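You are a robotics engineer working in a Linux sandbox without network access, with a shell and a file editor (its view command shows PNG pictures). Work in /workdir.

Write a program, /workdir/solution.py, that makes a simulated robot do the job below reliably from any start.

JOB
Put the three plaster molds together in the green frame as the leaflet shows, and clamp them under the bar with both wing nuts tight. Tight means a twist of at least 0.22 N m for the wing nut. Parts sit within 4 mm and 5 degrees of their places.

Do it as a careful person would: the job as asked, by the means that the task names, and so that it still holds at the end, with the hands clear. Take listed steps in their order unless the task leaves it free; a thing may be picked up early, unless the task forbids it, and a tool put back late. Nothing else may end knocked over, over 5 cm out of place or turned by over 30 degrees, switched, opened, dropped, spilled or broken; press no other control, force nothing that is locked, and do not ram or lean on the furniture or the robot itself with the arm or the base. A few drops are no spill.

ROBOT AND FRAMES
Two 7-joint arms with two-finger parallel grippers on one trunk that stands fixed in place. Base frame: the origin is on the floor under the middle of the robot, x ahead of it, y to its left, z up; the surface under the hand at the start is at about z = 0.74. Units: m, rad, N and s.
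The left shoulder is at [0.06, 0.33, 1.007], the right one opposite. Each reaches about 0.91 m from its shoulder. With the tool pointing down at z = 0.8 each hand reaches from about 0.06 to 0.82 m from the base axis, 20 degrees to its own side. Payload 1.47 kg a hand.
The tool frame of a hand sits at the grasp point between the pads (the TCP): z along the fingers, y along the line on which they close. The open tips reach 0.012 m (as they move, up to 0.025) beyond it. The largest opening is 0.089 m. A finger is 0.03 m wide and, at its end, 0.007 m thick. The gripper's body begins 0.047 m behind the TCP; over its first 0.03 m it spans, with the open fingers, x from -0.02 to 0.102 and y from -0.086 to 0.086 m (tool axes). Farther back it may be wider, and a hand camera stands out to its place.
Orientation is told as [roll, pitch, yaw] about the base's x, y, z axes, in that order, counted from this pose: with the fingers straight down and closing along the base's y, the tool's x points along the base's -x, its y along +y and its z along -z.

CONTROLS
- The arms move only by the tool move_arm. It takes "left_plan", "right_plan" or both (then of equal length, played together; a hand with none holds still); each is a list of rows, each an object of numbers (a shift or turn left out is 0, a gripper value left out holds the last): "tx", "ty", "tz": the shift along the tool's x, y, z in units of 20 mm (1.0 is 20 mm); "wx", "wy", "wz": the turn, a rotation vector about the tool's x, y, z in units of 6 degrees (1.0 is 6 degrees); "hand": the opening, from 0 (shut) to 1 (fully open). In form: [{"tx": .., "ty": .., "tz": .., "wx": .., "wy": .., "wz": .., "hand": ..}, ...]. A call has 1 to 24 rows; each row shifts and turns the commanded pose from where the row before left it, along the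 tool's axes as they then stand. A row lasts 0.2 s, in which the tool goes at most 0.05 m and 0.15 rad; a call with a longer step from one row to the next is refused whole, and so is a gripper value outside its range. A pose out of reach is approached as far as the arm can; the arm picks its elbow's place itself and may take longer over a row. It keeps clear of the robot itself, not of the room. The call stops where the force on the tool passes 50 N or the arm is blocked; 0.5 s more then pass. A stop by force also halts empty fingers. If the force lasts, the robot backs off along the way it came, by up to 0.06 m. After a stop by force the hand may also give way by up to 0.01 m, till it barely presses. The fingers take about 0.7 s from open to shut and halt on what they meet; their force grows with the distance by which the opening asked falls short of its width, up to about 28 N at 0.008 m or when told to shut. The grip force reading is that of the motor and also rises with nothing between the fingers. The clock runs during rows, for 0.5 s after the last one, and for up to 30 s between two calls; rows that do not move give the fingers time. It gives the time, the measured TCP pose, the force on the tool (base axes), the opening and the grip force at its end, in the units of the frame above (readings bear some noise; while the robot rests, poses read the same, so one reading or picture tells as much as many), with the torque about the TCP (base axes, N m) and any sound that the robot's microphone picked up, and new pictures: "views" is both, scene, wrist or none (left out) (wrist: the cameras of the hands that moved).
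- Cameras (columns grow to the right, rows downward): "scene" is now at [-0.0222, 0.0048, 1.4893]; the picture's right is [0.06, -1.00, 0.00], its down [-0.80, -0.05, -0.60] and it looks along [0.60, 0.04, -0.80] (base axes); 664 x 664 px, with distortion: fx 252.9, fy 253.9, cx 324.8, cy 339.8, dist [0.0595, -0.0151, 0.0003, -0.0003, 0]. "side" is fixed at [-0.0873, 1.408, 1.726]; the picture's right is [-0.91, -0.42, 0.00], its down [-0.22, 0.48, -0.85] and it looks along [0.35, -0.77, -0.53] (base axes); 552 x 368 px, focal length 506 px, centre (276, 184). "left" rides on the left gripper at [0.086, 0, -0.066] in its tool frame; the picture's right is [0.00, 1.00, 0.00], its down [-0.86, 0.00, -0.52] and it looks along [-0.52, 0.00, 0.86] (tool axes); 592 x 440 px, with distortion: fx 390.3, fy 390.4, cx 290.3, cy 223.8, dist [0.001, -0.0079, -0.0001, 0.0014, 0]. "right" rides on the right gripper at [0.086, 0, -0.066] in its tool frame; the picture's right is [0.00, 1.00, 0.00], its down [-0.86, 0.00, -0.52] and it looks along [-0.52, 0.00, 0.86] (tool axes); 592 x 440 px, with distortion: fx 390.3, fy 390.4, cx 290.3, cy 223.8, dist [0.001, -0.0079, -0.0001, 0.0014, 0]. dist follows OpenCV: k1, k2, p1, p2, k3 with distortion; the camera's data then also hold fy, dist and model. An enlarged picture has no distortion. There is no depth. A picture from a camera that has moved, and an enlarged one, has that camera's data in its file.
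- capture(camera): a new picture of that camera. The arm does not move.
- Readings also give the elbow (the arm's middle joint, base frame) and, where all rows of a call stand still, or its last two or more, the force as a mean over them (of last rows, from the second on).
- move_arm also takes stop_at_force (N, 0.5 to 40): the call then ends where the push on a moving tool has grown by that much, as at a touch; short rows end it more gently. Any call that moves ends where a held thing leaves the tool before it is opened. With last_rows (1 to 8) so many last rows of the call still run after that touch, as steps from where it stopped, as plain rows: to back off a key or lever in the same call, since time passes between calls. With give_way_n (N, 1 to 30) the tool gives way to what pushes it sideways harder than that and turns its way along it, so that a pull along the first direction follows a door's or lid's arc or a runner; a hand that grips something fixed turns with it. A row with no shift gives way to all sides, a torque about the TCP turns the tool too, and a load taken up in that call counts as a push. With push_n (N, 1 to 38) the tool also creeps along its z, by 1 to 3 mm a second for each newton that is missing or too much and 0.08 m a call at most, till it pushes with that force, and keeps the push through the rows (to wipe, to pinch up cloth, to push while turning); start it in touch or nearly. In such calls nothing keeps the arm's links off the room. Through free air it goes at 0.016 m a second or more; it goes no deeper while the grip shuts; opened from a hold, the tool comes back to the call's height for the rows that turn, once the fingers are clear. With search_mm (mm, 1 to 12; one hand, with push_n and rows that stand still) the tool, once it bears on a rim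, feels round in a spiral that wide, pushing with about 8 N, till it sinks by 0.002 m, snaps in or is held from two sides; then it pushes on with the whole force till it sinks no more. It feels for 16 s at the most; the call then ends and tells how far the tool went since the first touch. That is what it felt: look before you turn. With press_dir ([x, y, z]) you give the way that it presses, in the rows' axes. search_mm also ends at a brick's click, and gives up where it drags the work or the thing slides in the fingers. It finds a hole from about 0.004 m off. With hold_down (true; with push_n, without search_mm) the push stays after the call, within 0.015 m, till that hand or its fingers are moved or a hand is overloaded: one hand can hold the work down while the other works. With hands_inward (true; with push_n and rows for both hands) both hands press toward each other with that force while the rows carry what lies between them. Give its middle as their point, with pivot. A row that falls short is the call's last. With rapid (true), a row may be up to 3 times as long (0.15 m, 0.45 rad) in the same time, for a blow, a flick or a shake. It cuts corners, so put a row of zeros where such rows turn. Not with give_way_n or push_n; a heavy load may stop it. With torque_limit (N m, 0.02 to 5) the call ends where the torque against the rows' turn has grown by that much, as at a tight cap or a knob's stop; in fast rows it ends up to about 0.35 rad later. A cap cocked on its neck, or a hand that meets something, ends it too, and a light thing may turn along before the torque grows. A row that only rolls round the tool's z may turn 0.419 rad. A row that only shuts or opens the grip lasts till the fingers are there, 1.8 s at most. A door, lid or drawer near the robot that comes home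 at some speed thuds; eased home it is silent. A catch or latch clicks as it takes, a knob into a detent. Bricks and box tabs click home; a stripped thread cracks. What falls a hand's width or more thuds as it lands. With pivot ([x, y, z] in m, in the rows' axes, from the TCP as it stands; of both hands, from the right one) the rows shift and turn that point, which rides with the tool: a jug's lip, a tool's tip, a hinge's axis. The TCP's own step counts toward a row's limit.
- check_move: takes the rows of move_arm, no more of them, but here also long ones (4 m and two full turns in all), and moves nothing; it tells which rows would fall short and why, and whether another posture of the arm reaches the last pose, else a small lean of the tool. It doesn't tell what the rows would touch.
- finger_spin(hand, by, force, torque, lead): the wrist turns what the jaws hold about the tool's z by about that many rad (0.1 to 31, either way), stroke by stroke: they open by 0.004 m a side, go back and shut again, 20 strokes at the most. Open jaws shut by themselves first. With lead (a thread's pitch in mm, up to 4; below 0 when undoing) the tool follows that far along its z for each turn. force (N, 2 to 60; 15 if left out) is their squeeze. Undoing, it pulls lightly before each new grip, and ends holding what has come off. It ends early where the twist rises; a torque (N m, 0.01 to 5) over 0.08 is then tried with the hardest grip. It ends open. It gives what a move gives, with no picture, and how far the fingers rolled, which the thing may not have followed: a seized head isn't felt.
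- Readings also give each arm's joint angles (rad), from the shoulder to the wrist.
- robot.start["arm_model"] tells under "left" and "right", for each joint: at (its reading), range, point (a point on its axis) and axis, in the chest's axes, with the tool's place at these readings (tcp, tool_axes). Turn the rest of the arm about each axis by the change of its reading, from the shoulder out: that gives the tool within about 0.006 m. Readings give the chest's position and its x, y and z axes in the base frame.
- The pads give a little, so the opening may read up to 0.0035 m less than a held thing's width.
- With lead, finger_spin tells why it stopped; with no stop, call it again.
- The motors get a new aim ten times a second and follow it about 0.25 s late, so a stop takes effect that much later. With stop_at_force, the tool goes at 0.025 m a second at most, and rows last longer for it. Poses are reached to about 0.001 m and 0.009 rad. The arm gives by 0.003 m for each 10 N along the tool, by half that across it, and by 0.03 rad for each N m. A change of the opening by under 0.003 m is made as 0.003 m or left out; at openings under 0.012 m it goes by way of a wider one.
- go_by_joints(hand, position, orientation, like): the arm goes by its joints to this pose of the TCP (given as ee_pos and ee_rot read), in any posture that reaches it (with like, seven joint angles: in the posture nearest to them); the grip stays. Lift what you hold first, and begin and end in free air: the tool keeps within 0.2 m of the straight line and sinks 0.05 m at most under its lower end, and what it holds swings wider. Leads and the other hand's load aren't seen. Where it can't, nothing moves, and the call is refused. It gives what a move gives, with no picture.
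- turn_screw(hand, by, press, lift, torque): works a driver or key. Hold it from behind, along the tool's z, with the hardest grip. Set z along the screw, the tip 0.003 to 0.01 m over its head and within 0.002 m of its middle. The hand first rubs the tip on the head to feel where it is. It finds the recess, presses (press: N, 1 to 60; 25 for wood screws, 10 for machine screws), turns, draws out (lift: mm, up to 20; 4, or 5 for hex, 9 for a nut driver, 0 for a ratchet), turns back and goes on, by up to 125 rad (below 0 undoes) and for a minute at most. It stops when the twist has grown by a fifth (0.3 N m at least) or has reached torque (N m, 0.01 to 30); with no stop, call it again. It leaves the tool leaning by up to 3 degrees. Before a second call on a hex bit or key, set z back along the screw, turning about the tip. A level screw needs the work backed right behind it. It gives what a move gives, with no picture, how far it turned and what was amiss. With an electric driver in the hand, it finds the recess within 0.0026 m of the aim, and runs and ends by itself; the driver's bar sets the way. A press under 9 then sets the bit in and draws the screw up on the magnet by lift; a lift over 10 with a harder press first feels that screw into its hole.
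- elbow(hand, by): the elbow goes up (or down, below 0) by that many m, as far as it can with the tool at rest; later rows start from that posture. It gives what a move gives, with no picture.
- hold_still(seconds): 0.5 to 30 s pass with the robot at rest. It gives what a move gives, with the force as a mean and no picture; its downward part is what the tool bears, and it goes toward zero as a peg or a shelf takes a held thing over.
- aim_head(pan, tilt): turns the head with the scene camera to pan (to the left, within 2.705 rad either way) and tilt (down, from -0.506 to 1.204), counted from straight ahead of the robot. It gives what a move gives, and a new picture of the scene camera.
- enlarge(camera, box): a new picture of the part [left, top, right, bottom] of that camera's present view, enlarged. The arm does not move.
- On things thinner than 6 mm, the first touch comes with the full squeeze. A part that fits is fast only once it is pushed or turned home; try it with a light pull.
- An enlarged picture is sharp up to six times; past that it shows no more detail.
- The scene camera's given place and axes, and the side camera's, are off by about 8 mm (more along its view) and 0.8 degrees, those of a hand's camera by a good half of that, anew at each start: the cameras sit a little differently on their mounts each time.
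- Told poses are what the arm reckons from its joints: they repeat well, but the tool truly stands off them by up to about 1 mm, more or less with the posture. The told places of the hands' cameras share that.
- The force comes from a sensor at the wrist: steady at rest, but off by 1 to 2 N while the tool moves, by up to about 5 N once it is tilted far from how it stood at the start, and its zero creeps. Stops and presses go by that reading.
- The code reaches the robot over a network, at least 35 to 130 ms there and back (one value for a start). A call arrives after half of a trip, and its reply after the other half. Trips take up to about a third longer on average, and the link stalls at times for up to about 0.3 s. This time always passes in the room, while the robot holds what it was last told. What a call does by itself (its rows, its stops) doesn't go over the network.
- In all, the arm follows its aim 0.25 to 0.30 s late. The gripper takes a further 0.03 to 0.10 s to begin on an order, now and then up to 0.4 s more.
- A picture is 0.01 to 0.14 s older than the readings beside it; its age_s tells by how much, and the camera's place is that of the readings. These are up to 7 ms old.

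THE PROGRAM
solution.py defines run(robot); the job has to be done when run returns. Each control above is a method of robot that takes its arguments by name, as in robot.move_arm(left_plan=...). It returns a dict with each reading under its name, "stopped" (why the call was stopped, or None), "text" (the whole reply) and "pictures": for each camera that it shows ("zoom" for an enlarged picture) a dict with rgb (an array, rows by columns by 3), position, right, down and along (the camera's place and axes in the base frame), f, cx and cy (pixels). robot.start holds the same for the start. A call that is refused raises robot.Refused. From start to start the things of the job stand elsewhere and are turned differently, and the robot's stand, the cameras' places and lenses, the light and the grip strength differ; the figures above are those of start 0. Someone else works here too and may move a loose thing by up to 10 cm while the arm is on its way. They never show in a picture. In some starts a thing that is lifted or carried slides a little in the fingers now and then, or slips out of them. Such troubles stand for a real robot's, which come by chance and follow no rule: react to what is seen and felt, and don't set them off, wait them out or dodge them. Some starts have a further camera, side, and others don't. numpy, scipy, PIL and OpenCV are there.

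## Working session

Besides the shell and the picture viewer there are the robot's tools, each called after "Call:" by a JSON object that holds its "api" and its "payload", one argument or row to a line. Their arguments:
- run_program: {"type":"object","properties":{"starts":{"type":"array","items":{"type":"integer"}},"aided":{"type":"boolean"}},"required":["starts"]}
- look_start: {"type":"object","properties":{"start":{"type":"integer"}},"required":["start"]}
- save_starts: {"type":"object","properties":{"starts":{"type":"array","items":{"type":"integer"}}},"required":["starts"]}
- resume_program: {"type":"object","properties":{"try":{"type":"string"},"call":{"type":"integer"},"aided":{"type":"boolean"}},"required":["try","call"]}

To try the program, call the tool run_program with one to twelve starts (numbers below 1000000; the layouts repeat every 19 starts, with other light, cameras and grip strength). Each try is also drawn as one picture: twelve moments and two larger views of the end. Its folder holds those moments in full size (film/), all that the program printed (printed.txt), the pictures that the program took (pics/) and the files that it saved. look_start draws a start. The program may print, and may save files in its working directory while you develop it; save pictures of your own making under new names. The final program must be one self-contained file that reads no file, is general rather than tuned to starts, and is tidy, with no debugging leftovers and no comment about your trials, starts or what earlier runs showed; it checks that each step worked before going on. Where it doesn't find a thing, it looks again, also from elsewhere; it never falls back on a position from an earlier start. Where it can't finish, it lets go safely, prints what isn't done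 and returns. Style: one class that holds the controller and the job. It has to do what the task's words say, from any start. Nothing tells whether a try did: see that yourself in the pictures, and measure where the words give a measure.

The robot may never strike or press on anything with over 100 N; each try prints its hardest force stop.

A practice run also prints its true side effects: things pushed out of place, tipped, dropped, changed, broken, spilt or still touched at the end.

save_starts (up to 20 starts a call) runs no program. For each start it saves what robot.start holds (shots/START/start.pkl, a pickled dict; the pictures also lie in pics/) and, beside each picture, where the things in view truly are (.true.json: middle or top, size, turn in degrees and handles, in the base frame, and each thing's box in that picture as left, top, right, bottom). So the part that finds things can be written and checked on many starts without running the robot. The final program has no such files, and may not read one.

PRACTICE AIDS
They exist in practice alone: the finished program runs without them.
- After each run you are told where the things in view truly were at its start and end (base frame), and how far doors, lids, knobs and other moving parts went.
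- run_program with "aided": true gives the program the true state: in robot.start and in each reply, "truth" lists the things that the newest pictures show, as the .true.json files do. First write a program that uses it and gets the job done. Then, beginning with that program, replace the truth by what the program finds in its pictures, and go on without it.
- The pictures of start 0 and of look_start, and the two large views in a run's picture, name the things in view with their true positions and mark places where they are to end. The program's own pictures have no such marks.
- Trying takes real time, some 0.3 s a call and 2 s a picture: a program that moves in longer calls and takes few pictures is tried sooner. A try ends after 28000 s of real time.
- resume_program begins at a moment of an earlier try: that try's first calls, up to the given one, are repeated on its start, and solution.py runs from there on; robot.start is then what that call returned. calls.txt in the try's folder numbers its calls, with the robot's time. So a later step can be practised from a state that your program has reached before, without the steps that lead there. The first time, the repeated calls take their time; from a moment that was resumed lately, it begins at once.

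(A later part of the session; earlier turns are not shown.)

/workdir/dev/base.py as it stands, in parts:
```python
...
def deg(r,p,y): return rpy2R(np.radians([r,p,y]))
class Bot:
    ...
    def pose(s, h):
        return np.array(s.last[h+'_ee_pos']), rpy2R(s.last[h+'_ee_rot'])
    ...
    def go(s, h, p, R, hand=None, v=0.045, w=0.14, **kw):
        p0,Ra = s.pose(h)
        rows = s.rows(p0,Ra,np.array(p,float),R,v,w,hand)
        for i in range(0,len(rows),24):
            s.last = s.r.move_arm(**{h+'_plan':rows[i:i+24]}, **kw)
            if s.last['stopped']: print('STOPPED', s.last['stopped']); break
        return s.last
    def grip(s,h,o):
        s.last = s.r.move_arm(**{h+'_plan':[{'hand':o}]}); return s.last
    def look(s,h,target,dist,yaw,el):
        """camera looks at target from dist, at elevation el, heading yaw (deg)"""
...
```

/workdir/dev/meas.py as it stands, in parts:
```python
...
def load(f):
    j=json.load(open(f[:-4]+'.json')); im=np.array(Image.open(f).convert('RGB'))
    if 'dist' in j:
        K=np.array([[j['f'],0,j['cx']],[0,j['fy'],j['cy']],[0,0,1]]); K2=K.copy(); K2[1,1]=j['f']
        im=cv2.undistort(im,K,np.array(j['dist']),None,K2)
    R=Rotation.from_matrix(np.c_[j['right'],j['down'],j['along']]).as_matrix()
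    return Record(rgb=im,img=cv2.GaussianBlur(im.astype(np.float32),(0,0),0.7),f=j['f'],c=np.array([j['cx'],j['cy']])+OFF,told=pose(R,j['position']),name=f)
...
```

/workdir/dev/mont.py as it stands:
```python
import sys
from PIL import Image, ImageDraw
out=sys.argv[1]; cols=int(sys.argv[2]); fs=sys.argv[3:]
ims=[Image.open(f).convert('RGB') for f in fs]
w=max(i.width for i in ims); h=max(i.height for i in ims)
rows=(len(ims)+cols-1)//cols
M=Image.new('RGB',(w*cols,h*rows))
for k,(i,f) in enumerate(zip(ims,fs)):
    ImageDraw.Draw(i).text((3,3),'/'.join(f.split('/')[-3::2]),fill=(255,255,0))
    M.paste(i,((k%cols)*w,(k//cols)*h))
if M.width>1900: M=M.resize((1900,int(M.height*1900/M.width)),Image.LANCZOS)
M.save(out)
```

```bash
cd /workdir; python - <<'E'
import pickle
L=pickle.load(open('runs/005_start0/log.pkl','rb'))
for n,a,o in L:
    if o.get('t')==52.2: print({k:v for k,v in o.items() if 'left_' not in k and 'right_' not in k and k not in('truth','text')}); print(o['text'][:300])
E
cat dev/base.py > solution.py; cat >> solution.py <<'E'
def run(robot):
    b=Bot(robot)
    def st(h,tag=''):
        r=b.last; print(tag,r['t'],r[h+'_ee_pos'],r[h+'_contact_force'],r[h+'_ft_torque'],r[h+'_gripper_width'],r['stopped'],{k:v for k,v in r.items() if not k.startswith(('left','right','chest','head')) and k not in('t','truth','text','pictures','stopped')})
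    def yawto(h,p,y1,**k):
        y0=Y[h]; n=int(np.ceil(abs(y1-y0)/120)) or 1; p0=b.pose(h)[0]
        for i in range(1,n+1): b.go(h,p0+(np.array(p)-p0)*i/n,deg(0,0,y0+(y1-y0)*i/n),**k)
        Y[h]=y1
    def still(h,n=2): b.last=robot.move_arm(**{h+'_plan':[{}]*n})
    def fine(h,p): still(h); b.go(h,p,deg(0,0,Y[h]),v=0.01); still(h)
    Y={'left':0,'right':0}
    def pick(h,p,y,o=0.75):
        yawto(h,[p[0],p[1],0.97],y,hand=o); yawto(h,[p[0],p[1],p[2]+0.02],y); fine(h,p); b.grip(h,0); st(h,'grip'); yawto(h,[p[0],p[1],0.97],y)
    def down(h,dz,F=6):
        b.last=robot.move_arm(**{h+'_plan':[{'tz':dz/0.02/10}]*10},stop_at_force=F); st(h,'down')
    def place(h,p,y,o=0.7,side=0):
        yawto(h,[p[0]+side,p[1],0.97],y); yawto(h,[p[0]+side,p[1],p[2]+0.012],y); fine(h,[p[0]+side,p[1],p[2]+0.008])
        if side: fine(h,[p[0],p[1],p[2]+0.008]); st(h,'side')
        robot.capture(camera=h)
        down(h,0.014); still(h); st(h,'still'); b.grip(h,o); st(h,'open'); yawto(h,[p[0],p[1],0.97],y); robot.capture(camera=h)
    yawto('right',[0.35,-0.3,1.0],-90)
    pick('left',[0.45,0.335,0.782],90); place('left',[0.51,0,0.788],180)
    pick('left',[0.55,0.24,0.820],180); place('left',[0.531,0,0.844],180)
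    yawto('left',[0.35,0.3,1.0],180)
    pick('right',[0.45,-0.24,0.820],-180); place('right',[0.489,0,0.844],-180,side=-0.004)
    pick('right',[0.348,-0.307,0.780],-172); place('right',[0.51,0,0.866],-180)
    pick('right',[0.39,0,0.778],-90); place('right',[0.51,0,0.888],-90)
    yawto('right',[0.35,-0.3,1.0],-90)
    h='left'
    pick(h,[0.32,0.11,0.780],90,0.4)
    yawto(h,[0.51,0.15,0.97],90); fine(h,[0.51,0.15,0.922]); robot.capture(camera=h); down(h,0.012,4); still(h); st(h)
    robot.capture(camera=h)
    print([t for t in robot.capture(camera='scene')['truth'] if abs(t['centre'][1])<0.16])
E
```

```text
{'stopped': None, 't': 52.2, 'left hand out of reach, approached as far as the arm can': 'row 2 (row 2: the arm would meet the other arm; short by 0.003 m and 0.07 rad)', "left joints allow a turn about the tool's z of": [5.585, -0.524], 'chest position': [0.0001, 0.0001, 1.0069], 'chest axes': [[1.0, 0.0, 0.0], [0.0, 1.0, 0.0], [0.0, 0.0, 1.0]], 'head pan, tilt': [0.061, 0.932]}
t: 52.2
left_ee_pos: [0.4202, 0.1499, 0.9548]
left_ee_rot: [0.005, 0.955, -1.565]
left_contact_force: [-0.1, -0.1, -1.4]
left_ft_torque: [-0.02, 0.0, 0.01]
left_gripper_width: 0.0521
left_grasp_force: 27.9
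left_joint angles: [1.389, 0.367, -0.639, 1.859, -0.461, 1.669, 2.4]
left_elbow: [0.1168, 0.19
```

Call:
{"api": "run_program", "payload": {
  "starts": [17],
  "aided": true
}}

```text
start 17: the program ran to its end; ended at 150 s after 112 calls; force stops 0; side effects: mold nut is still touched; picture: runs/006_start17/film.png
truly, at the start (base frame, m): mold foot middle [0.565, 0.335, 0.763], turned -90.0 degrees; mold half middle [0.549, 0.24, 0.785], turned -90.0 degrees; mold half middle [0.589, -0.213, 0.785], turned 28.0 degrees; mold collar middle [0.348, -0.307, 0.764], turned 98.0 degrees; mold foot middle [0.45, 0.335, 0.763], turned -90.0 degrees; mold half middle [0.382, 0.258, 0.785], turned -75.0 degrees; mold half middle [0.451, -0.24, 0.785], turned 90.0 degrees; mold collar middle [0.45, -0.335, 0.764], turned -90.0 degrees; mold foot middle [0.332, 0.366, 0.763], turned 95.0 degrees; mold half middle [0.295, 0.228, 0.785], turned 171.0 degrees; mold half middle [0.277, -0.442, 0.761], turned -25.0 degrees; mold collar middle [0.436, -0.425, 0.758], turned -75.0 degrees; clamp bar middle [0.39, 0.0, 0.761], turned -90.0 degrees; wing nut middle [0.32, 0.11, 0.763], turned -90.0 degrees; wing nut middle [0.36, -0.227, 0.759], turned -59.0 degrees; mold frame middle [0.51, 0.0, 0.821], turned -90.0 degrees
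truly, at the end (base frame, m): mold foot middle [0.565, 0.335, 0.763], turned -90.0 degrees; mold half middle [0.461, 0.231, 0.785], turned -91.0 degrees; mold half middle [0.589, -0.213, 0.785], turned 28.0 degrees; mold collar middle [0.535, -0.001, 0.805], turned 95.0 degrees; mold foot middle [0.446, 0.334, 0.763], turned -90.0 degrees; mold half middle [0.382, 0.258, 0.785], turned -75.0 degrees; mold half middle [0.489, -0.001, 0.795], turned 90.0 degrees; mold collar middle [0.45, -0.335, 0.764], turned -90.0 degrees; mold foot middle [0.332, 0.366, 0.763], turned 95.0 degrees; mold half middle [0.295, 0.228, 0.785], turned 171.0 degrees; mold half middle [0.277, -0.442, 0.761], turned -25.0 degrees; mold collar middle [0.436, -0.426, 0.758], turned -75.0 degrees; clamp bar middle [0.51, 0.0, 0.857], turned -90.0 degrees; wing nut middle [0.51, 0.15, 0.902], turned -90.0 degrees; wing nut middle [0.36, -0.227, 0.759], turned -59.0 degrees; mold frame middle [0.51, 0.0, 0.821], turned -90.0 degrees
 {}
open 49.2 [0.531, -0.0003, 0.8377] [0.2, 0.2, 0.0] [-0.04, 0.03, 0.0] 0.0621 None {}
grip 62.7 [0.4507, -0.2403, 0.8204] [-0.3, -0.2, -0.3] [0.02, -0.03, 0.01] 0.052 None {}
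side 73.3 [0.4892, 0.0002, 0.8519] [-0.2, -0.2, -1.3] [0.03, -0.03, 0.0] 0.052 None {}
down 76.0 [0.4888, -0.0006, 0.8382] [0.3, -0.3, -1.6] [0.05, 0.05, 0.0] 0.052 None {}
still 77.0 [0.4888, -0.0004, 0.8384] [-0.2, -0.4, -1.5] [0.06, -0.03, 0.0] 0.052 None {}
open 78.1 [0.4891, 0.0002, 0.8379] [-0.1, -0.1, -0.2] [0.02, -0.01, 0.0] 0.0623 None {}
grip 89.6 [0.3485, -0.3063, 0.7801] [-0.2, 0.1, 0.1] [0.01, 0.0, -0.01] 0.052 None {}
down 101.9 [0.5101, 0.0004, 0.8597] [0.0, 0.0, -0.8] [0.0, 0.01, 0.0] 0.052 None {}
still 103.0 [0.5103, 0.0002, 0.8598] [0.2, 0.0, -1.1] [0.0, 0.04, 0.0] 0.052 None {}
open 104.0 [0.5104, 0.0003, 0.86] [-0.1, 0.1, 0.0] [-0.01, -0.01, 0.0] 0.0623 None {}
grip 114.9 [0.3899, -0.0, 0.7785] [-0.3, 0.2, 0.0] [-0.09, -0.06, -0.01] 0.0439 None {}
down 124.5 [0.5101, 0.0007, 0.8828] [-0.3, 0.4, 0.3] [-0.31, 0.02, -0.04] 0.0439 None {}
still 125.5 [0.5101, 0.0007, 0.8826] [0.2, 0.7, 0.4] [-0.3, 0.02, -0.01] 0.0439 None {}
open 126.8 [0.51, 0.0005, 0.8816] [0.0, 0.2, -0.1] [-0.03, 0.0, -0.01] 0.0628 None {}
grip 139.8 [0.3204, 0.1099, 0.7804] [0.0, -0.1, 0.2] [0.0, 0.0, 0.01] 0.0179 None {}
down 148.5 [0.5102, 0.1499, 0.9186] [-0.7, 0.4, 0.5] [-0.03, 0.01, 0.0] 0.0179 stopped in row 5 (left hand): the force on the tool changed by as much as was asked; the commanded pose now lies on the row's line, as far along as the tool got {'stopped in row 5 (left hand)': "the force on the tool changed by as much as was asked; the commanded pose now lies on the row's line, as far along as the tool got"}
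 149.5 [0.5102, 0.1499, 0.9186] [-0.6, 0.5, 0.5] [-0.04, 0.02, 0.0] 0.0179 None {}
[{'name': 'mold collar', 'centre': [0.535, -0.001, 0.805], 'size': [0.052, 0.084, 0.024], 'yaw': 95.0, 'tilt': 68, 'foot_top_z': [0.762, 0.849]}, {'name': 'mold half', 'centre': [0.489, -0.001, 0.795], 'size': [0.052, 0.044, 0.066], 'yaw': 90.0, 'tilt': 0, 'foot_top_z': [0.762, 0.828]}, {'name': 'clamp bar', 'centre': [0.51, 0.0, 0.857], 'size': [0.336, 0.044, 0.018], 'yaw': -90.0, 'tilt': 7, 'foot_top_z': [0.835, 0.879]}, {'name': 'wing nut', 'centre': [0.51, 0.15, 0.902], 'size': [0.046, 0.019, 0.023], 'yaw': -90.0, 'tilt': 0, 'foot_top_z': [0.89, 0.913]}, {'name': 'mold frame', 'centre': [0.51, 0.0, 0.821], 'size': [0.336, 0.112, 0.139], 'yaw': -90.0, 'tilt': 0, 'foot_top_z': [0.752, 0.891]}]
```

```bash
cd /workdir/runs/006_start17; cut -c1-260 printed.txt | head -10; cd pics; python ../../../dev/mont.py /tmp/a.png 3 $(ls *left.png | sed -n '2,5p') $(ls *left.png | tail -2)
```

```text
grip 13.1 [0.4553, 0.3348, 0.7934] [-3.5, 1.0, 22.3] [0.11, 0.06, 0.0] 0.0 None {}
STOPPED stopped in row 3 (left hand): the held thing left the tool; the commanded pose is now the measured one
down 24.3 [0.5104, -0.0001, 0.7863] [-0.2, 0.4, 0.2] [-0.05, -0.03, 0.0] 0.0 stopped in row 10 (left hand): the force on the tool changed by as much as was asked; the commanded pose now lies on the row's line, as far along as the tool got {'stopped in row 10 (
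still 25.4 [0.5105, -0.0002, 0.7863] [-0.2, 0.4, 0.0] [-0.04, 0.0, 0.0] 0.0 None {}
open 26.8 [0.5106, -0.0013, 0.7869] [-0.1, -0.4, 1.4] [-0.02, -0.02, -0.02] 0.0621 None {}
grip 36.5 [0.5508, 0.2402, 0.8204] [-0.1, -0.1, -0.1] [0.01, -0.01, 0.0] 0.0 None {}
down 46.8 [0.531, -0.0004, 0.8377] [0.1, 0.2, -0.1] [-0.04, 0.01, 0.0] 0.0 None {}
still 47.8 [0.5309, -0.0003, 0.8377] [0.2, 0.2, 0.0] [-0.04, 0.03, 0.0] 0.0 None {}
open 49.2 [0.531, -0.0003, 0.8377] [0.2, 0.2, 0.0] [-0.04, 0.03, 0.0] 0.0621 None {}
grip 62.7 [0.4507, -0.2403, 0.8204] [-0.3, -0.2, -0.3] [0.02, -0.03, 0.01] 0.052 None {}
```

View /tmp/a.png

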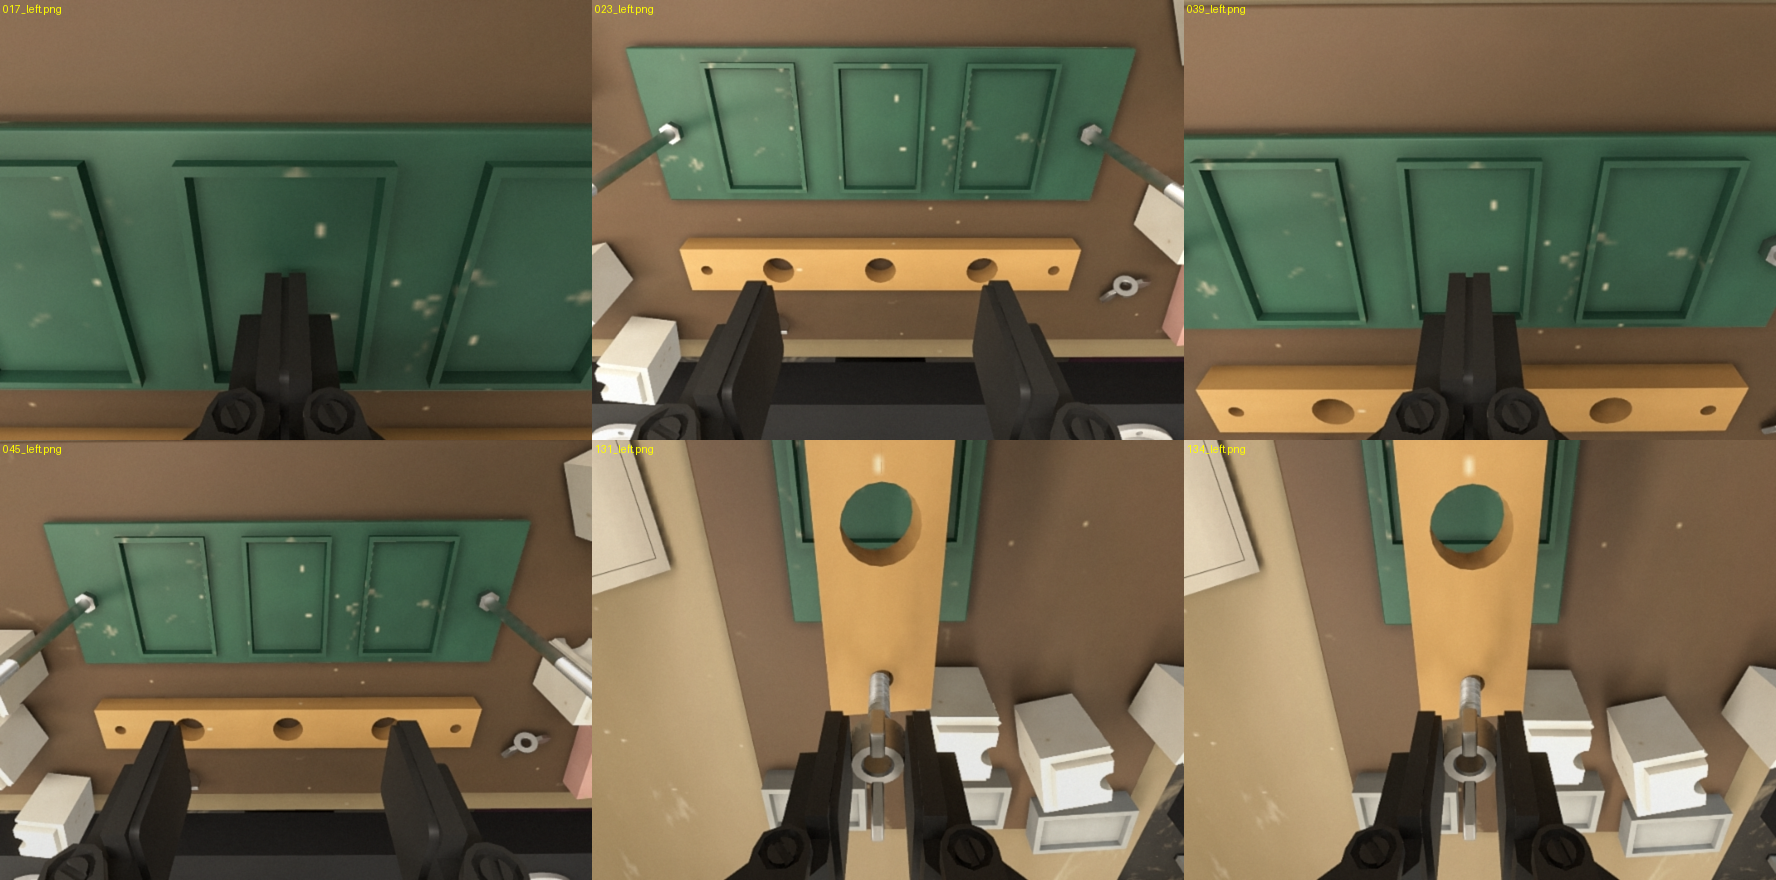

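```bash
cd /workdir; python - <<'E'
s=open('solution.py').read()
s=s.replace("pick('left',[0.45,0.335,0.782],90)","pick('left',[0.45,0.335,0.782],180)")
s=s.replace("""    pick('left',[0.55,0.24,0.820],180); place""","""    def near(p): 
        t=min(robot.capture(camera='scene')['truth'],key=lambda t:np.linalg.norm(np.array(t['centre'])-p)+(t['name']!='mold half')); return t
    yawto('left',[0.55,0.24,1.05],180,hand=0.75)
    for z in (1.05,1.0,0.95,0.92,0.89,0.87):
        yawto('left',[0.55,0.24,z],180); t=near([0.55,0.24,0.785]); print(z,b.last['t'],t['centre'],t['yaw'])
    t=near([0.5,0.24,0.785])
    pick('left',[t['centre'][0]+0.001,t['centre'][1],0.820],270+t['yaw']); place""")
s=s.replace("r['stopped'],{k:v for k,v in r.items() if not k.startswith(('left','right','chest','head')) and k not in('t','truth','text','pictures','stopped')})","(r['stopped'] or '')[:60],{k:v for k,v in r.items() if not k.startswith(('left_','right_','chest','head','stopped')) and 'joints allow' not in k and k not in('t','truth','text','pictures')})")
s=s.replace("yawto(h,[0.51,0.15,0.97],90); fine","yawto(h,[0.51,0.15,0.97],270); fine")
s+='''
    def nut(): print([(t['centre'],t['yaw'],t['tilt']) for t in b.last['truth'] if t['name']=='wing nut' and t['centre'][2]>0.8])
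    b.last=robot.move_arm(left_plan=[{'wz':2}]*15,push_n=4); st(h,'turn'); nut()
    b.last=robot.finger_spin(hand=h,by=10,lead=1.25,force=15); st(h,'spin'); nut(); print(b.last['left_ee_rot'])
    robot.capture(camera=h)
'''
open('solution.py','w').write(s)
E
```

```text
(no output)
```

Call:
{"api": "run_program", "payload": {
  "starts": [17],
  "aided": true
}}

```text
start 17: the program ran to its end; ended at 223 s after 131 calls; force stops 0; side effects: none; picture: runs/007_start17/film.png
truly, at the start (base frame, m): mold foot middle [0.565, 0.335, 0.763], turned -90.0 degrees; mold half middle [0.549, 0.24, 0.785], turned -90.0 degrees; mold half middle [0.589, -0.213, 0.785], turned 28.0 degrees; mold collar middle [0.348, -0.307, 0.764], turned 98.0 degrees; mold foot middle [0.45, 0.335, 0.763], turned -90.0 degrees; mold half middle [0.382, 0.258, 0.785], turned -75.0 degrees; mold half middle [0.451, -0.24, 0.785], turned 90.0 degrees; mold collar middle [0.45, -0.335, 0.764], turned -90.0 degrees; mold foot middle [0.332, 0.366, 0.763], turned 95.0 degrees; mold half middle [0.295, 0.228, 0.785], turned 171.0 degrees; mold half middle [0.277, -0.442, 0.761], turned -25.0 degrees; mold collar middle [0.436, -0.425, 0.758], turned -75.0 degrees; clamp bar middle [0.39, 0.0, 0.761], turned -90.0 degrees; wing nut middle [0.32, 0.11, 0.763], turned -90.0 degrees; wing nut middle [0.36, -0.227, 0.759], turned -59.0 degrees; mold frame middle [0.51, 0.0, 0.821], turned -90.0 degrees
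truly, at the end (base frame, m): mold foot middle [0.565, 0.335, 0.763], turned -90.0 degrees; mold half middle [0.531, 0.0, 0.812], turned -90.0 degrees; mold half middle [0.589, -0.213, 0.785], turned 28.0 degrees; mold collar middle [0.511, 0.001, 0.853], turned 90.0 degrees; mold foot middle [0.51, 0.0, 0.773], turned -90.0 degrees; mold half middle [0.382, 0.258, 0.785], turned -75.0 degrees; mold half middle [0.491, 0.001, 0.812], turned 90.0 degrees; mold collar middle [0.45, -0.335, 0.764], turned -90.0 degrees; mold foot middle [0.332, 0.366, 0.763], turned 95.0 degrees; mold half middle [0.295, 0.228, 0.785], turned 171.0 degrees; mold half middle [0.277, -0.442, 0.761], turned -25.0 degrees; mold collar middle [0.436, -0.426, 0.758], turned -76.0 degrees; clamp bar middle [0.51, 0.0, 0.874], turned -90.0 degrees; wing nut middle [0.51, 0.15, 0.901], turned -146.0 degrees; wing nut middle [0.36, -0.227, 0.759], turned -59.0 degrees; mold frame middle [0.51, 0.0, 0.821], turned -90.0 degrees
 [-0.1, -0.3, 0.0] [0.0, -0.04, -0.01] 0.052  {}
open 85.6 [0.4892, -0.0004, 0.8473] [-0.1, -0.3, -0.1] [0.05, 0.0, -0.01] 0.0623  {}
grip 95.3 [0.3485, -0.3073, 0.7799] [-0.3, -0.2, 0.0] [0.02, 0.03, 0.0] 0.052  {}
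down 106.7 [0.5103, -0.0001, 0.8685] [-0.4, -0.3, 0.2] [0.03, -0.03, 0.0] 0.052 stopped in row 8 (right hand): the force on the tool changed {}
still 108.5 [0.5104, 0.0, 0.8685] [-0.8, -0.9, 1.9] [0.04, 0.01, 0.01] 0.052  {}
open 109.6 [0.5102, 0.0001, 0.8674] [-0.2, -0.1, -0.1] [0.02, -0.02, 0.0] 0.0623  {}
grip 120.5 [0.39, -0.0001, 0.7781] [-0.1, 0.2, 0.0] [-0.25, 0.01, -0.08] 0.0439  {}
down 129.6 [0.51, 0.0005, 0.8906] [-0.4, -0.5, -0.2] [0.07, -0.06, 0.0] 0.0439 stopped in row 8 (right hand): the force on the tool changed {}
still 130.6 [0.51, 0.0005, 0.8906] [-0.5, -0.5, -0.1] [0.06, -0.05, -0.01] 0.0439  {}
open 132.0 [0.51, 0.0005, 0.8907] [0.0, -0.3, -0.2] [0.04, 0.0, -0.01] 0.0628  {}
grip 146.1 [0.3196, 0.1096, 0.7799] [-0.1, 0.2, -0.2] [-0.04, -0.01, 0.0] 0.0184  {}
down 159.2 [0.5101, 0.1499, 0.9184] [0.2, 0.0, 0.1] [0.0, -0.02, 0.01] 0.0179 stopped in row 6 (left hand): the force on the tool changed  {}
 160.3 [0.51, 0.1499, 0.9184] [2.7, -0.6, -0.8] [0.0, -0.01, 0.01] 0.0179  {}
[{'name': 'mold half', 'centre': [0.531, 0.0, 0.812], 'size': [0.052, 0.044, 0.066], 'yaw': -90.0, 'tilt': 0, 'foot_top_z': [0.779, 0.845]}, {'name': 'mold collar', 'centre': [0.511, 0.001, 0.853], 'size': [0.052, 0.084, 0.024], 'yaw': 90.0, 'tilt': 0, 'foot_top_z': [0.841, 0.865]}, {'name': 'mold foot', 'centre': [0.511, 0.0, 0.773], 'size': [0.052, 0.084, 0.022], 'yaw': -90.0, 'tilt': 0, 'foot_top_z': [0.762, 0.784]}, {'name': 'mold half', 'centre': [0.491, 0.001, 0.812], 'size': [0.052, 0.044, 0.066], 'yaw': 90.0, 'tilt': 0, 'foot_top_z': [0.779, 0.845]}, {'name': 'clamp bar', 'centre': [0.51, 0.001, 0.874], 'size': [0.336, 0.044, 0.018], 'yaw': -90.0, 'tilt': 0, 'foot_top_z': [0.865, 0.883]}, {'name': 'wing nut', 'centre': [0.51, 0.15, 0.902], 'size': [0.046, 0.019, 0.023], 'yaw':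 87.0, 'tilt': 0, 'foot_top_z': [0.89, 0.913]}, {'name': 'mold frame', 'centre': [0.51, 0.0, 0.821], 'size': [0.336, 0.112, 0.139], 'yaw': -90.0, 'tilt': 0, 'foot_top_z': [0.752, 0.891]}]
turn 164.1 [0.51, 0.1503, 0.9179] [1.8, 0.4, 3.0] [0.01, 0.02, 0.04] 0.0179  {}
[([0.51, 0.15, 0.901], -93.0, 0)]
spin 222.6 [0.5098, 0.1501, 0.9171] [0.3, 0.1, -0.2] [-0.02, 0.04, 0.0] 0.0281  {'fingers rolled': 10.001, 'strokes': 9}
[([0.51, 0.15, 0.901], -146.0, 0)]
[0.0, -0.004, 1.002]
```

```bash
cd /workdir/runs/007_start17; cut -c1-330 printed.txt | head -24; tail -4 calls.txt
```

```text
grip 15.8 [0.4501, 0.3353, 0.7818] [-0.3, 0.3, -0.2] [-0.04, -0.04, -0.01] 0.052  {}
down 26.1 [0.511, -0.0005, 0.7917] [-0.3, 0.2, 0.0] [-0.05, -0.07, 0.0] 0.052 stopped in row 7 (left hand): the force on the tool changed  {}
still 27.1 [0.511, -0.0005, 0.7918] [-0.3, 0.3, 0.0] [-0.06, -0.06, 0.0] 0.052  {}
open 28.1 [0.5101, 0.0008, 0.7919] [-0.1, 0.1, -0.2] [-0.02, -0.02, 0.0] 0.0623  {}
1.05 32.5 [0.549, 0.24, 0.785] -90.0
1.0 33.7 [0.549, 0.24, 0.785] -90.0
0.95 35.0 [0.549, 0.24, 0.785] -90.0
0.92 36.0 [0.549, 0.24, 0.785] -90.0
0.89 36.9 [0.549, 0.24, 0.785] -90.0
0.87 37.8 [0.549, 0.24, 0.785] -90.0
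grip 45.3 [0.5502, 0.2398, 0.82] [-0.1, 0.1, -0.2] [-0.04, -0.01, 0.0] 0.052  {}
down 55.0 [0.5311, -0.0004, 0.8474] [-0.1, 0.2, 0.3] [0.0, -0.05, 0.0] 0.052 stopped in row 8 (left hand): the force on the tool changed  {}
still 56.0 [0.5311, -0.0004, 0.8474] [0.0, 0.2, 0.2] [0.01, -0.06, 0.0] 0.052  {}
open 57.1 [0.5311, -0.0004, 0.8474] [-0.2, 0.3, 0.1] [-0.04, -0.03, 0.0] 0.0623  {}
grip 70.8 [0.45, -0.24, 0.8197] [0.1, -0.1, -0.1] [0.02, 0.03, 0.0] 0.052  {}
side 81.3 [0.489, -0.0005, 0.8524] [-0.4, -0.2, -1.6] [0.03, -0.01, 0.0] 0.052  {}
down 83.5 [0.4893, -0.0004, 0.8474] [-0.2, -0.4, 0.1] [0.02, -0.04, 0.0] 0.052 stopped in row 8 (right hand): the force on the tool changed {}
still 84.5 [0.4893, -0.0004, 0.8474] [-0.1, -0.3, 0.0] [0.0, -0.04, -0.01] 0.052  {}
open 85.6 [0.4892, -0.0004, 0.8473] [-0.1, -0.3, -0.1] [0.05, 0.0, -0.01] 0.0623  {}
grip 95.3 [0.3485, -0.3073, 0.7799] [-0.3, -0.2, 0.0] [0.02, 0.03, 0.0] 0.052  {}
down 106.7 [0.5103, -0.0001, 0.8685] [-0.4, -0.3, 0.2] [0.03, -0.03, 0.0] 0.052 stopped in row 8 (right hand): the force on the tool changed {}
still 108.5 [0.5104, 0.0, 0.8685] [-0.8, -0.9, 1.9] [0.04, 0.01, 0.01] 0.052  {}
open 109.6 [0.5102, 0.0001, 0.8674] [-0.2, -0.1, -0.1] [0.02, -0.02, 0.0] 0.0623  {}
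grip 120.5 [0.39, -0.0001, 0.7781] [-0.1, 0.2, 0.0] [-0.25, 0.01, -0.08] 0.0439  {}
128 160.4 s capture
129 164.1 s move_arm
130 222.6 s finger_spin
131 222.7 s capture
```

```bash
cd /workdir; cat dev/base.py > solution.py; cat >> solution.py <<'E'
def run(robot):
    b=Bot(robot); h='left'
    def st(h,tag=''):
        r=b.last; print(tag,r['t'],r[h+'_ee_pos'][2],r[h+'_ee_rot'][2],r[h+'_contact_force'],r[h+'_ft_torque'],r[h+'_gripper_width'],(r['stopped'] or '')[:70],[(t['centre'][2],t['yaw'],t['tilt']) for t in b.last['truth'] if t['name'] in('wing nut','clamp bar') and t['centre'][2]>0.8])
    for k in range(16):
        b.last=robot.move_arm(left_plan=[{'hand':0.65}]+[{'wz':-3.75}]*8+[{}]+[{'hand':0}])
        b.last=robot.move_arm(left_plan=[{'wz':2,'tz':0.625/15/20}]*15,torque_limit=0.15); st(h,k)
        if b.last['stopped']: break
    for k in range(8):
        b.last=robot.move_arm(left_plan=[{'wz':0.5}]*2+[{}]*2); st(h,'f')
    robot.capture(camera=h)
E
```

```text
(no output)
```

Call:
{"api": "resume_program", "payload": {
  "try": "007_start17",
  "call": 129,
  "aided": true
}}

```text
start 17: the program ran to its end; ended at 305 s after 41 calls; force stops 0; side effects: mold nut is still touched; picture: runs/008_start17/film.png
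truly, at the start (base frame, m): mold foot middle [0.565, 0.335, 0.763], turned -90.0 degrees; mold half middle [0.549, 0.24, 0.785], turned -90.0 degrees; mold half middle [0.589, -0.213, 0.785], turned 28.0 degrees; mold collar middle [0.348, -0.307, 0.764], turned 98.0 degrees; mold foot middle [0.45, 0.335, 0.763], turned -90.0 degrees; mold half middle [0.382, 0.258, 0.785], turned -75.0 degrees; mold half middle [0.451, -0.24, 0.785], turned 90.0 degrees; mold collar middle [0.45, -0.335, 0.764], turned -90.0 degrees; mold foot middle [0.332, 0.366, 0.763], turned 95.0 degrees; mold half middle [0.295, 0.228, 0.785], turned 171.0 degrees; mold half middle [0.277, -0.442, 0.761], turned -25.0 degrees; mold collar middle [0.436, -0.425, 0.758], turned -75.0 degrees; clamp bar middle [0.39, 0.0, 0.761], turned -90.0 degrees; wing nut middle [0.32, 0.11, 0.763], turned -90.0 degrees; wing nut middle [0.36, -0.227, 0.759], turned -59.0 degrees; mold frame middle [0.51, 0.0, 0.821], turned -90.0 degrees
truly, at the end (base frame, m): mold foot middle [0.565, 0.335, 0.763], turned -90.0 degrees; mold half middle [0.53, 0.0, 0.812], turned -90.0 degrees; mold half middle [0.589, -0.213, 0.785], turned 28.0 degrees; mold collar middle [0.511, 0.001, 0.853], turned 90.0 degrees; mold foot middle [0.51, 0.0, 0.773], turned -90.0 degrees; mold half middle [0.382, 0.258, 0.785], turned -75.0 degrees; mold half middle [0.491, 0.001, 0.812], turned 90.0 degrees; mold collar middle [0.45, -0.335, 0.764], turned -90.0 degrees; mold foot middle [0.332, 0.366, 0.763], turned 95.0 degrees; mold half middle [0.295, 0.228, 0.785], turned 171.0 degrees; mold half middle [0.277, -0.442, 0.761], turned -25.0 degrees; mold collar middle [0.436, -0.426, 0.758], turned -76.0 degrees;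 clamp bar middle [0.509, 0.001, 0.874], turned -89.0 degrees; wing nut middle [0.509, 0.15, 0.891], turned -138.0 degrees; wing nut middle [0.36, -0.227, 0.759], turned -59.0 degrees; mold frame middle [0.509, 0.0, 0.821], turned -90.0 degrees
3.2, -0.6, -0.3] [-0.06, -0.05, 0.03] 0.0189  [(0.874, -90.0, 0), (0.9, 87.0, 0)]
1 179.4 0.9161 1.576 [0.2, 0.4, -0.3] [-0.01, 0.01, 0.0] 0.0184  [(0.874, -90.0, 0), (0.9, -93.0, 0)]
2 187.9 0.9155 1.574 [1.1, -0.3, -2.0] [-0.03, 0.0, -0.04] 0.0184  [(0.874, -90.0, 0), (0.899, 86.0, 0)]
3 195.9 0.9166 1.576 [0.6, -0.3, -0.2] [-0.04, -0.01, 0.03] 0.0177  [(0.874, -90.0, 0), (0.898, -94.0, 0)]
4 204.4 0.9163 1.578 [0.1, 0.0, -0.2] [-0.04, 0.0, -0.01] 0.0177  [(0.874, -90.0, 0), (0.898, 86.0, 0)]
5 212.0 0.9158 1.578 [0.2, 0.1, -0.2] [-0.05, 0.02, 0.01] 0.0177  [(0.874, -90.0, 0), (0.897, -94.0, 0)]
6 219.6 0.9158 1.576 [0.4, 3.4, 0.0] [-0.05, 0.0, 0.04] 0.0173  [(0.874, -90.0, 0), (0.897, 86.0, 0)]
7 228.0 0.9155 1.574 [1.0, -0.2, -1.8] [-0.02, 0.0, -0.03] 0.0173  [(0.874, -90.0, 0), (0.896, -94.0, 0)]
8 236.5 0.9166 1.571 [0.9, 1.9, 0.7] [0.01, 0.01, 0.0] 0.0168  [(0.874, -90.0, 0), (0.895, 86.0, 0)]
9 244.3 0.9159 1.578 [-0.7, 2.6, -0.1] [0.01, -0.05, -0.01] 0.0168  [(0.874, -90.0, 0), (0.895, -94.0, 0)]
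10 252.7 0.9157 1.574 [1.5, -0.7, -2.2] [0.02, -0.02, -0.02] 0.0163  [(0.874, -90.0, 0), (0.894, 86.0, 0)]
11 261.1 0.9196 1.573 [-4.8, 2.4, 8.6] [-0.03, 0.12, 0.04] 0.0039  [(0.874, -89.0, 0), (0.893, -90.0, 0)]
12 269.2 0.9163 1.575 [-3.3, 1.1, 1.1] [-0.04, 0.05, 0.03] 0.0161  [(0.874, -89.0, 1), (0.893, 92.0, 0)]
13 276.9 0.9184 1.574 [-2.3, 1.0, 3.7] [0.01, 0.06, 0.03] 0.0039  [(0.874, -89.0, 1), (0.892, -90.0, 0)]
14 285.1 0.9181 1.566 [-1.8, -0.6, 4.1] [0.0, 0.06, 0.04] 0.0039  [(0.874, -89.0, 1), (0.892, 90.0, 0)]
15 293.3 0.9169 1.574 [-0.8, 2.4, 1.9] [-0.01, 0.03, 0.04] 0.0039  [(0.874, -89.0, 2), (0.891, -90.0, 0)]
f 294.8 0.9169 1.471 [-0.9, 2.4, 2.7] [0.19, -0.04, 0.03] 0.0039  [(0.874, -89.0, 2), (0.891, -96.0, 0)]
f 296.2 0.9169 1.367 [-0.6, 2.6, 2.5] [-0.03, 0.06, 0.03] 0.0039  [(0.874, -89.0, 2), (0.891, -102.0, 0)]
f 297.6 0.9169 1.262 [-0.8, 2.5, 2.5] [-0.03, 0.04, 0.03] 0.0039  [(0.874, -89.0, 2), (0.891, -108.0, 0)]
f 299.0 0.9169 1.161 [-1.0, 2.7, 2.8] [0.18, -0.07, 0.02] 0.0039  [(0.874, -89.0, 2), (0.891, -114.0, 0)]
f 300.5 0.9168 1.051 [-1.0, 3.2, 2.5] [-0.04, -0.02, 0.02] 0.0039  [(0.874, -89.0, 2), (0.891, -120.0, 0)]
f 301.9 0.9168 0.953 [-0.4, 3.4, 2.5] [-0.06, 0.07, 0.03] 0.0039  [(0.874, -89.0, 2), (0.891, -125.0, 0)]
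f 303.3 0.9168 0.838 [-0.9, 3.0, 2.4] [-0.03, 0.0, 0.04] 0.0039  [(0.874, -89.0, 2), (0.891, -132.0, 0)]
f 304.8 0.9168 0.736 [-0.5, 2.4, 2.5] [0.01, 0.06, 0.03] 0.0039  [(0.874, -89.0, 2), (0.891, -138.0, 0)]
```

```bash
cd /workdir/runs/008*; cut -c1-330 printed.txt | head -14
```

```text
0 171.8 0.9158 1.577 [3.2, -0.6, -0.3] [-0.06, -0.05, 0.03] 0.0189  [(0.874, -90.0, 0), (0.9, 87.0, 0)]
1 179.4 0.9161 1.576 [0.2, 0.4, -0.3] [-0.01, 0.01, 0.0] 0.0184  [(0.874, -90.0, 0), (0.9, -93.0, 0)]
2 187.9 0.9155 1.574 [1.1, -0.3, -2.0] [-0.03, 0.0, -0.04] 0.0184  [(0.874, -90.0, 0), (0.899, 86.0, 0)]
3 195.9 0.9166 1.576 [0.6, -0.3, -0.2] [-0.04, -0.01, 0.03] 0.0177  [(0.874, -90.0, 0), (0.898, -94.0, 0)]
4 204.4 0.9163 1.578 [0.1, 0.0, -0.2] [-0.04, 0.0, -0.01] 0.0177  [(0.874, -90.0, 0), (0.898, 86.0, 0)]
5 212.0 0.9158 1.578 [0.2, 0.1, -0.2] [-0.05, 0.02, 0.01] 0.0177  [(0.874, -90.0, 0), (0.897, -94.0, 0)]
6 219.6 0.9158 1.576 [0.4, 3.4, 0.0] [-0.05, 0.0, 0.04] 0.0173  [(0.874, -90.0, 0), (0.897, 86.0, 0)]
7 228.0 0.9155 1.574 [1.0, -0.2, -1.8] [-0.02, 0.0, -0.03] 0.0173  [(0.874, -90.0, 0), (0.896, -94.0, 0)]
8 236.5 0.9166 1.571 [0.9, 1.9, 0.7] [0.01, 0.01, 0.0] 0.0168  [(0.874, -90.0, 0), (0.895, 86.0, 0)]
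9 244.3 0.9159 1.578 [-0.7, 2.6, -0.1] [0.01, -0.05, -0.01] 0.0168  [(0.874, -90.0, 0), (0.895, -94.0, 0)]
10 252.7 0.9157 1.574 [1.5, -0.7, -2.2] [0.02, -0.02, -0.02] 0.0163  [(0.874, -90.0, 0), (0.894, 86.0, 0)]
11 261.1 0.9196 1.573 [-4.8, 2.4, 8.6] [-0.03, 0.12, 0.04] 0.0039  [(0.874, -89.0, 0), (0.893, -90.0, 0)]
12 269.2 0.9163 1.575 [-3.3, 1.1, 1.1] [-0.04, 0.05, 0.03] 0.0161  [(0.874, -89.0, 1), (0.893, 92.0, 0)]
13 276.9 0.9184 1.574 [-2.3, 1.0, 3.7] [0.01, 0.06, 0.03] 0.0039  [(0.874, -89.0, 1), (0.892, -90.0, 0)]
```

```bash
cd /workdir; cat dev/base.py > solution.py; cat >> solution.py <<'E'
import time
def run(robot):
    b=Bot(robot); h='right'
    b.go(h,[0.42,-0.25,1.0],deg(0,0,-100))
    def mv(rows,**k): b.last=robot.move_arm(right_plan=rows,**k); return b.last
    def z(): return b.last['right_ee_pos']
    print('after',z()); print('still',[mv([{}])['right_ee_pos'] for i in range(3)])
    print('0.6mm',[mv([{'tz':0.03}])['right_ee_pos'][2] for i in range(8)])
    print('0.2mm',[mv([{'ty':0.01}])['right_ee_pos'][0] for i in range(10)])
    print('roll',[(mv([{'wz':2*(-1)**i,'tz':0.625/15/20}]*15)['right_ee_pos'],mv([{}])['right_ee_pos']) for i in range(4)])
    print('roll tl',[(mv([{'wz':2*(-1)**i,'tz':0.625/15/20}]*15,torque_limit=0.2)['right_ee_pos'],mv([{}])['right_ee_pos']) for i in range(4)])
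    print('rot',[mv([{'wz':0.03}])['right_ee_rot'][2] for i in range(6)])
    b.go(h,[0.30,-0.08,0.80],deg(0,0,-100))
    r=mv([{'tz':0.25}]*10,stop_at_force=4); print('touch',z(),r['right_contact_force'],r['t'])
    for i in range(5): r=mv([{'tz':0.05},{},{}]); print(z(),r['right_contact_force'])
    for i in range(3): r=mv([{},{}]); print(z(),r['right_contact_force'])
    b.go(h,[0.42,-0.25,1.0],deg(0,0,-180))
    b.go('left',[0.42,0.15,1.0],deg(0,0,90)); b.go('left',[0.42,0.15,1.0],deg(0,0,179)); b.go('left',[0.42,0.15,1.0],deg(0,0,270))
    b.go(h,[0.42,-0.25,1.05],deg(0,0,-270))
    b.look('right',[0.42,0.15,1.12],0.40,-270,0)
    b.go('left',[0.42,0.15,1.0],deg(0,0,180)); robot.capture(camera='right')
    t=time.time(); x=np.random.rand(300,300); [x@x for i in range(200)]; print('cpu',time.time()-t)
    import os; print(os.cpu_count(), os.getcwd())
E
```

```text
(no output)
```

Call:
{"api": "run_program", "payload": {
  "starts": [1]
}}

```text
start 1: the program ran to its end; ended at 96 s after 63 calls; force stops 0; side effects: none; picture: runs/009_start1/film.png
truly, at the start (base frame, m): mold foot middle [0.565, 0.285, 0.763], turned -90.0 degrees; mold half middle [0.55, 0.194, 0.785], turned -131.0 degrees; mold half middle [0.643, -0.308, 0.773], turned 0.0 degrees; mold collar middle [0.591, -0.473, 0.759], turned -12.0 degrees; mold foot middle [0.45, 0.285, 0.763], turned -90.0 degrees; mold half middle [0.449, 0.19, 0.785], turned -90.0 degrees; mold half middle [0.43, -0.269, 0.785], turned -174.0 degrees; mold collar middle [0.485, -0.385, 0.764], turned -94.0 degrees; mold foot middle [0.321, 0.322, 0.763], turned -108.0 degrees; mold half middle [0.351, 0.205, 0.785], turned 99.0 degrees; mold half middle [0.295, -0.216, 0.785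], turned -35.0 degrees; mold collar middle [0.38, -0.45, 0.762], turned 168.0 degrees; clamp bar middle [0.39, -0.05, 0.761], turned -90.0 degrees; wing nut middle [0.264, 0.167, 0.751], turned 113.0 degrees; wing nut middle [0.319, -0.079, 0.759], turned -172.0 degrees; mold board middle [0.45, -0.05, 0.746], turned -90.0 degrees
truly, at the end (base frame, m): mold foot middle [0.565, 0.285, 0.763], turned -90.0 degrees; mold half middle [0.55, 0.194, 0.785], turned -131.0 degrees; mold half middle [0.643, -0.308, 0.773], turned 0.0 degrees; mold collar middle [0.591, -0.473, 0.759], turned -12.0 degrees; mold foot middle [0.45, 0.285, 0.763], turned -90.0 degrees; mold half middle [0.449, 0.19, 0.785], turned -90.0 degrees; mold half middle [0.43, -0.268, 0.785], turned -174.0 degrees; mold collar middle [0.485, -0.385, 0.764], turned -94.0 degrees; mold foot middle [0.321, 0.322, 0.763], turned -108.0 degrees; mold half middle [0.351, 0.205, 0.785], turned 99.0 degrees; mold half middle [0.346, -0.275, 0.785], turned -51.0 degrees; mold collar middle [0.38, -0.45, 0.762], turned 168.0 degrees; clamp bar middle [0.39, -0.05, 0.761], turned -90.0 degrees; wing nut middle [0.264, 0.167, 0.751], turned 113.0 degrees; wing nut middle [0.319, -0.079, 0.759], turned -172.0 degrees; mold frame middle [0.51, -0.05, 0.821], turned -90.0 degrees
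after [0.4197, -0.2498, 1.0004]
still [[0.4197, -0.2498, 1.0005], [0.4197, -0.2498, 1.0005], [0.4197, -0.2498, 1.0005]]
0.6mm [0.9995, 0.9995, 0.9984, 0.9985, 0.9975, 0.9964, 0.9964, 0.9953]
0.2mm [0.4198, 0.4198, 0.4198, 0.421, 0.4209, 0.4209, 0.4209, 0.4209, 0.4219, 0.4218]
roll [([0.4217, -0.251, 0.996], [0.4217, -0.251, 0.9962]), ([0.4218, -0.2501, 0.9954], [0.4219, -0.2503, 0.9955]), ([0.422, -0.2501, 0.9958], [0.422, -0.2502, 0.9959]), ([0.4219, -0.2505, 0.9959], [0.4218, -0.2505, 0.9958])]
roll tl [([0.4217, -0.2498, 0.9959], [0.4218, -0.2507, 0.9958]), ([0.4218, -0.2499, 0.9955], [0.4219, -0.2503, 0.9954]), ([0.4219, -0.2507, 0.9955], [0.4219, -0.2507, 0.9955]), ([0.422, -0.2505, 0.9957], [0.4217, -0.2508, 0.9955])]
rot [-1.747, -1.747, -1.756, -1.756, -1.764, -1.764]
touch [0.2993, -0.0785, 0.7643] [-0.7, -0.5, 2.1] 66.7
[0.3002, -0.0788, 0.764] [-0.1, 0.1, 3.0]
[0.3007, -0.0789, 0.7637] [0.3, -0.2, 3.9]
[0.3012, -0.0787, 0.7631] [0.7, -1.1, 5.4]
[0.3022, -0.0791, 0.7627] [1.5, -1.9, 6.9]
[0.3023, -0.0792, 0.7623] [1.9, -2.8, 7.8]
[0.3023, -0.0792, 0.7623] [1.8, -2.7, 7.8]
[0.3023, -0.0792, 0.7623] [1.8, -2.8, 7.8]
[0.3023, -0.0792, 0.7623] [1.8, -2.6, 7.7]
right look err [-0.0003  0.0001 -0.0005] [ 0.42  -0.149  1.159]
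cpu 0.4622321128845215
2 /workdir/runs/009_start1
```

```bash
cd /workdir/runs/009*; cat printed.txt | head -8; cd pics;  python ../../../dev/mont.py /tmp/a.png 2 $(ls *right.png | tail -2)
```

```text
after [0.4197, -0.2498, 1.0004]
still [[0.4197, -0.2498, 1.0005], [0.4197, -0.2498, 1.0005], [0.4197, -0.2498, 1.0005]]
0.6mm [0.9995, 0.9995, 0.9984, 0.9985, 0.9975, 0.9964, 0.9964, 0.9953]
0.2mm [0.4198, 0.4198, 0.4198, 0.421, 0.4209, 0.4209, 0.4209, 0.4209, 0.4219, 0.4218]
roll [([0.4217, -0.251, 0.996], [0.4217, -0.251, 0.9962]), ([0.4218, -0.2501, 0.9954], [0.4219, -0.2503, 0.9955]), ([0.422, -0.2501, 0.9958], [0.422, -0.2502, 0.9959]), ([0.4219, -0.2505, 0.9959], [0.4218, -0.2505, 0.9958])]
roll tl [([0.4217, -0.2498, 0.9959], [0.4218, -0.2507, 0.9958]), ([0.4218, -0.2499, 0.9955], [0.4219, -0.2503, 0.9954]), ([0.4219, -0.2507, 0.9955], [0.4219, -0.2507, 0.9955]), ([0.422, -0.2505, 0.9957], [0.4217, -0.2508, 0.9955])]
rot [-1.747, -1.747, -1.756, -1.756, -1.764, -1.764]
touch [0.2993, -0.0785, 0.7643] [-0.7, -0.5, 2.1] 66.7
```

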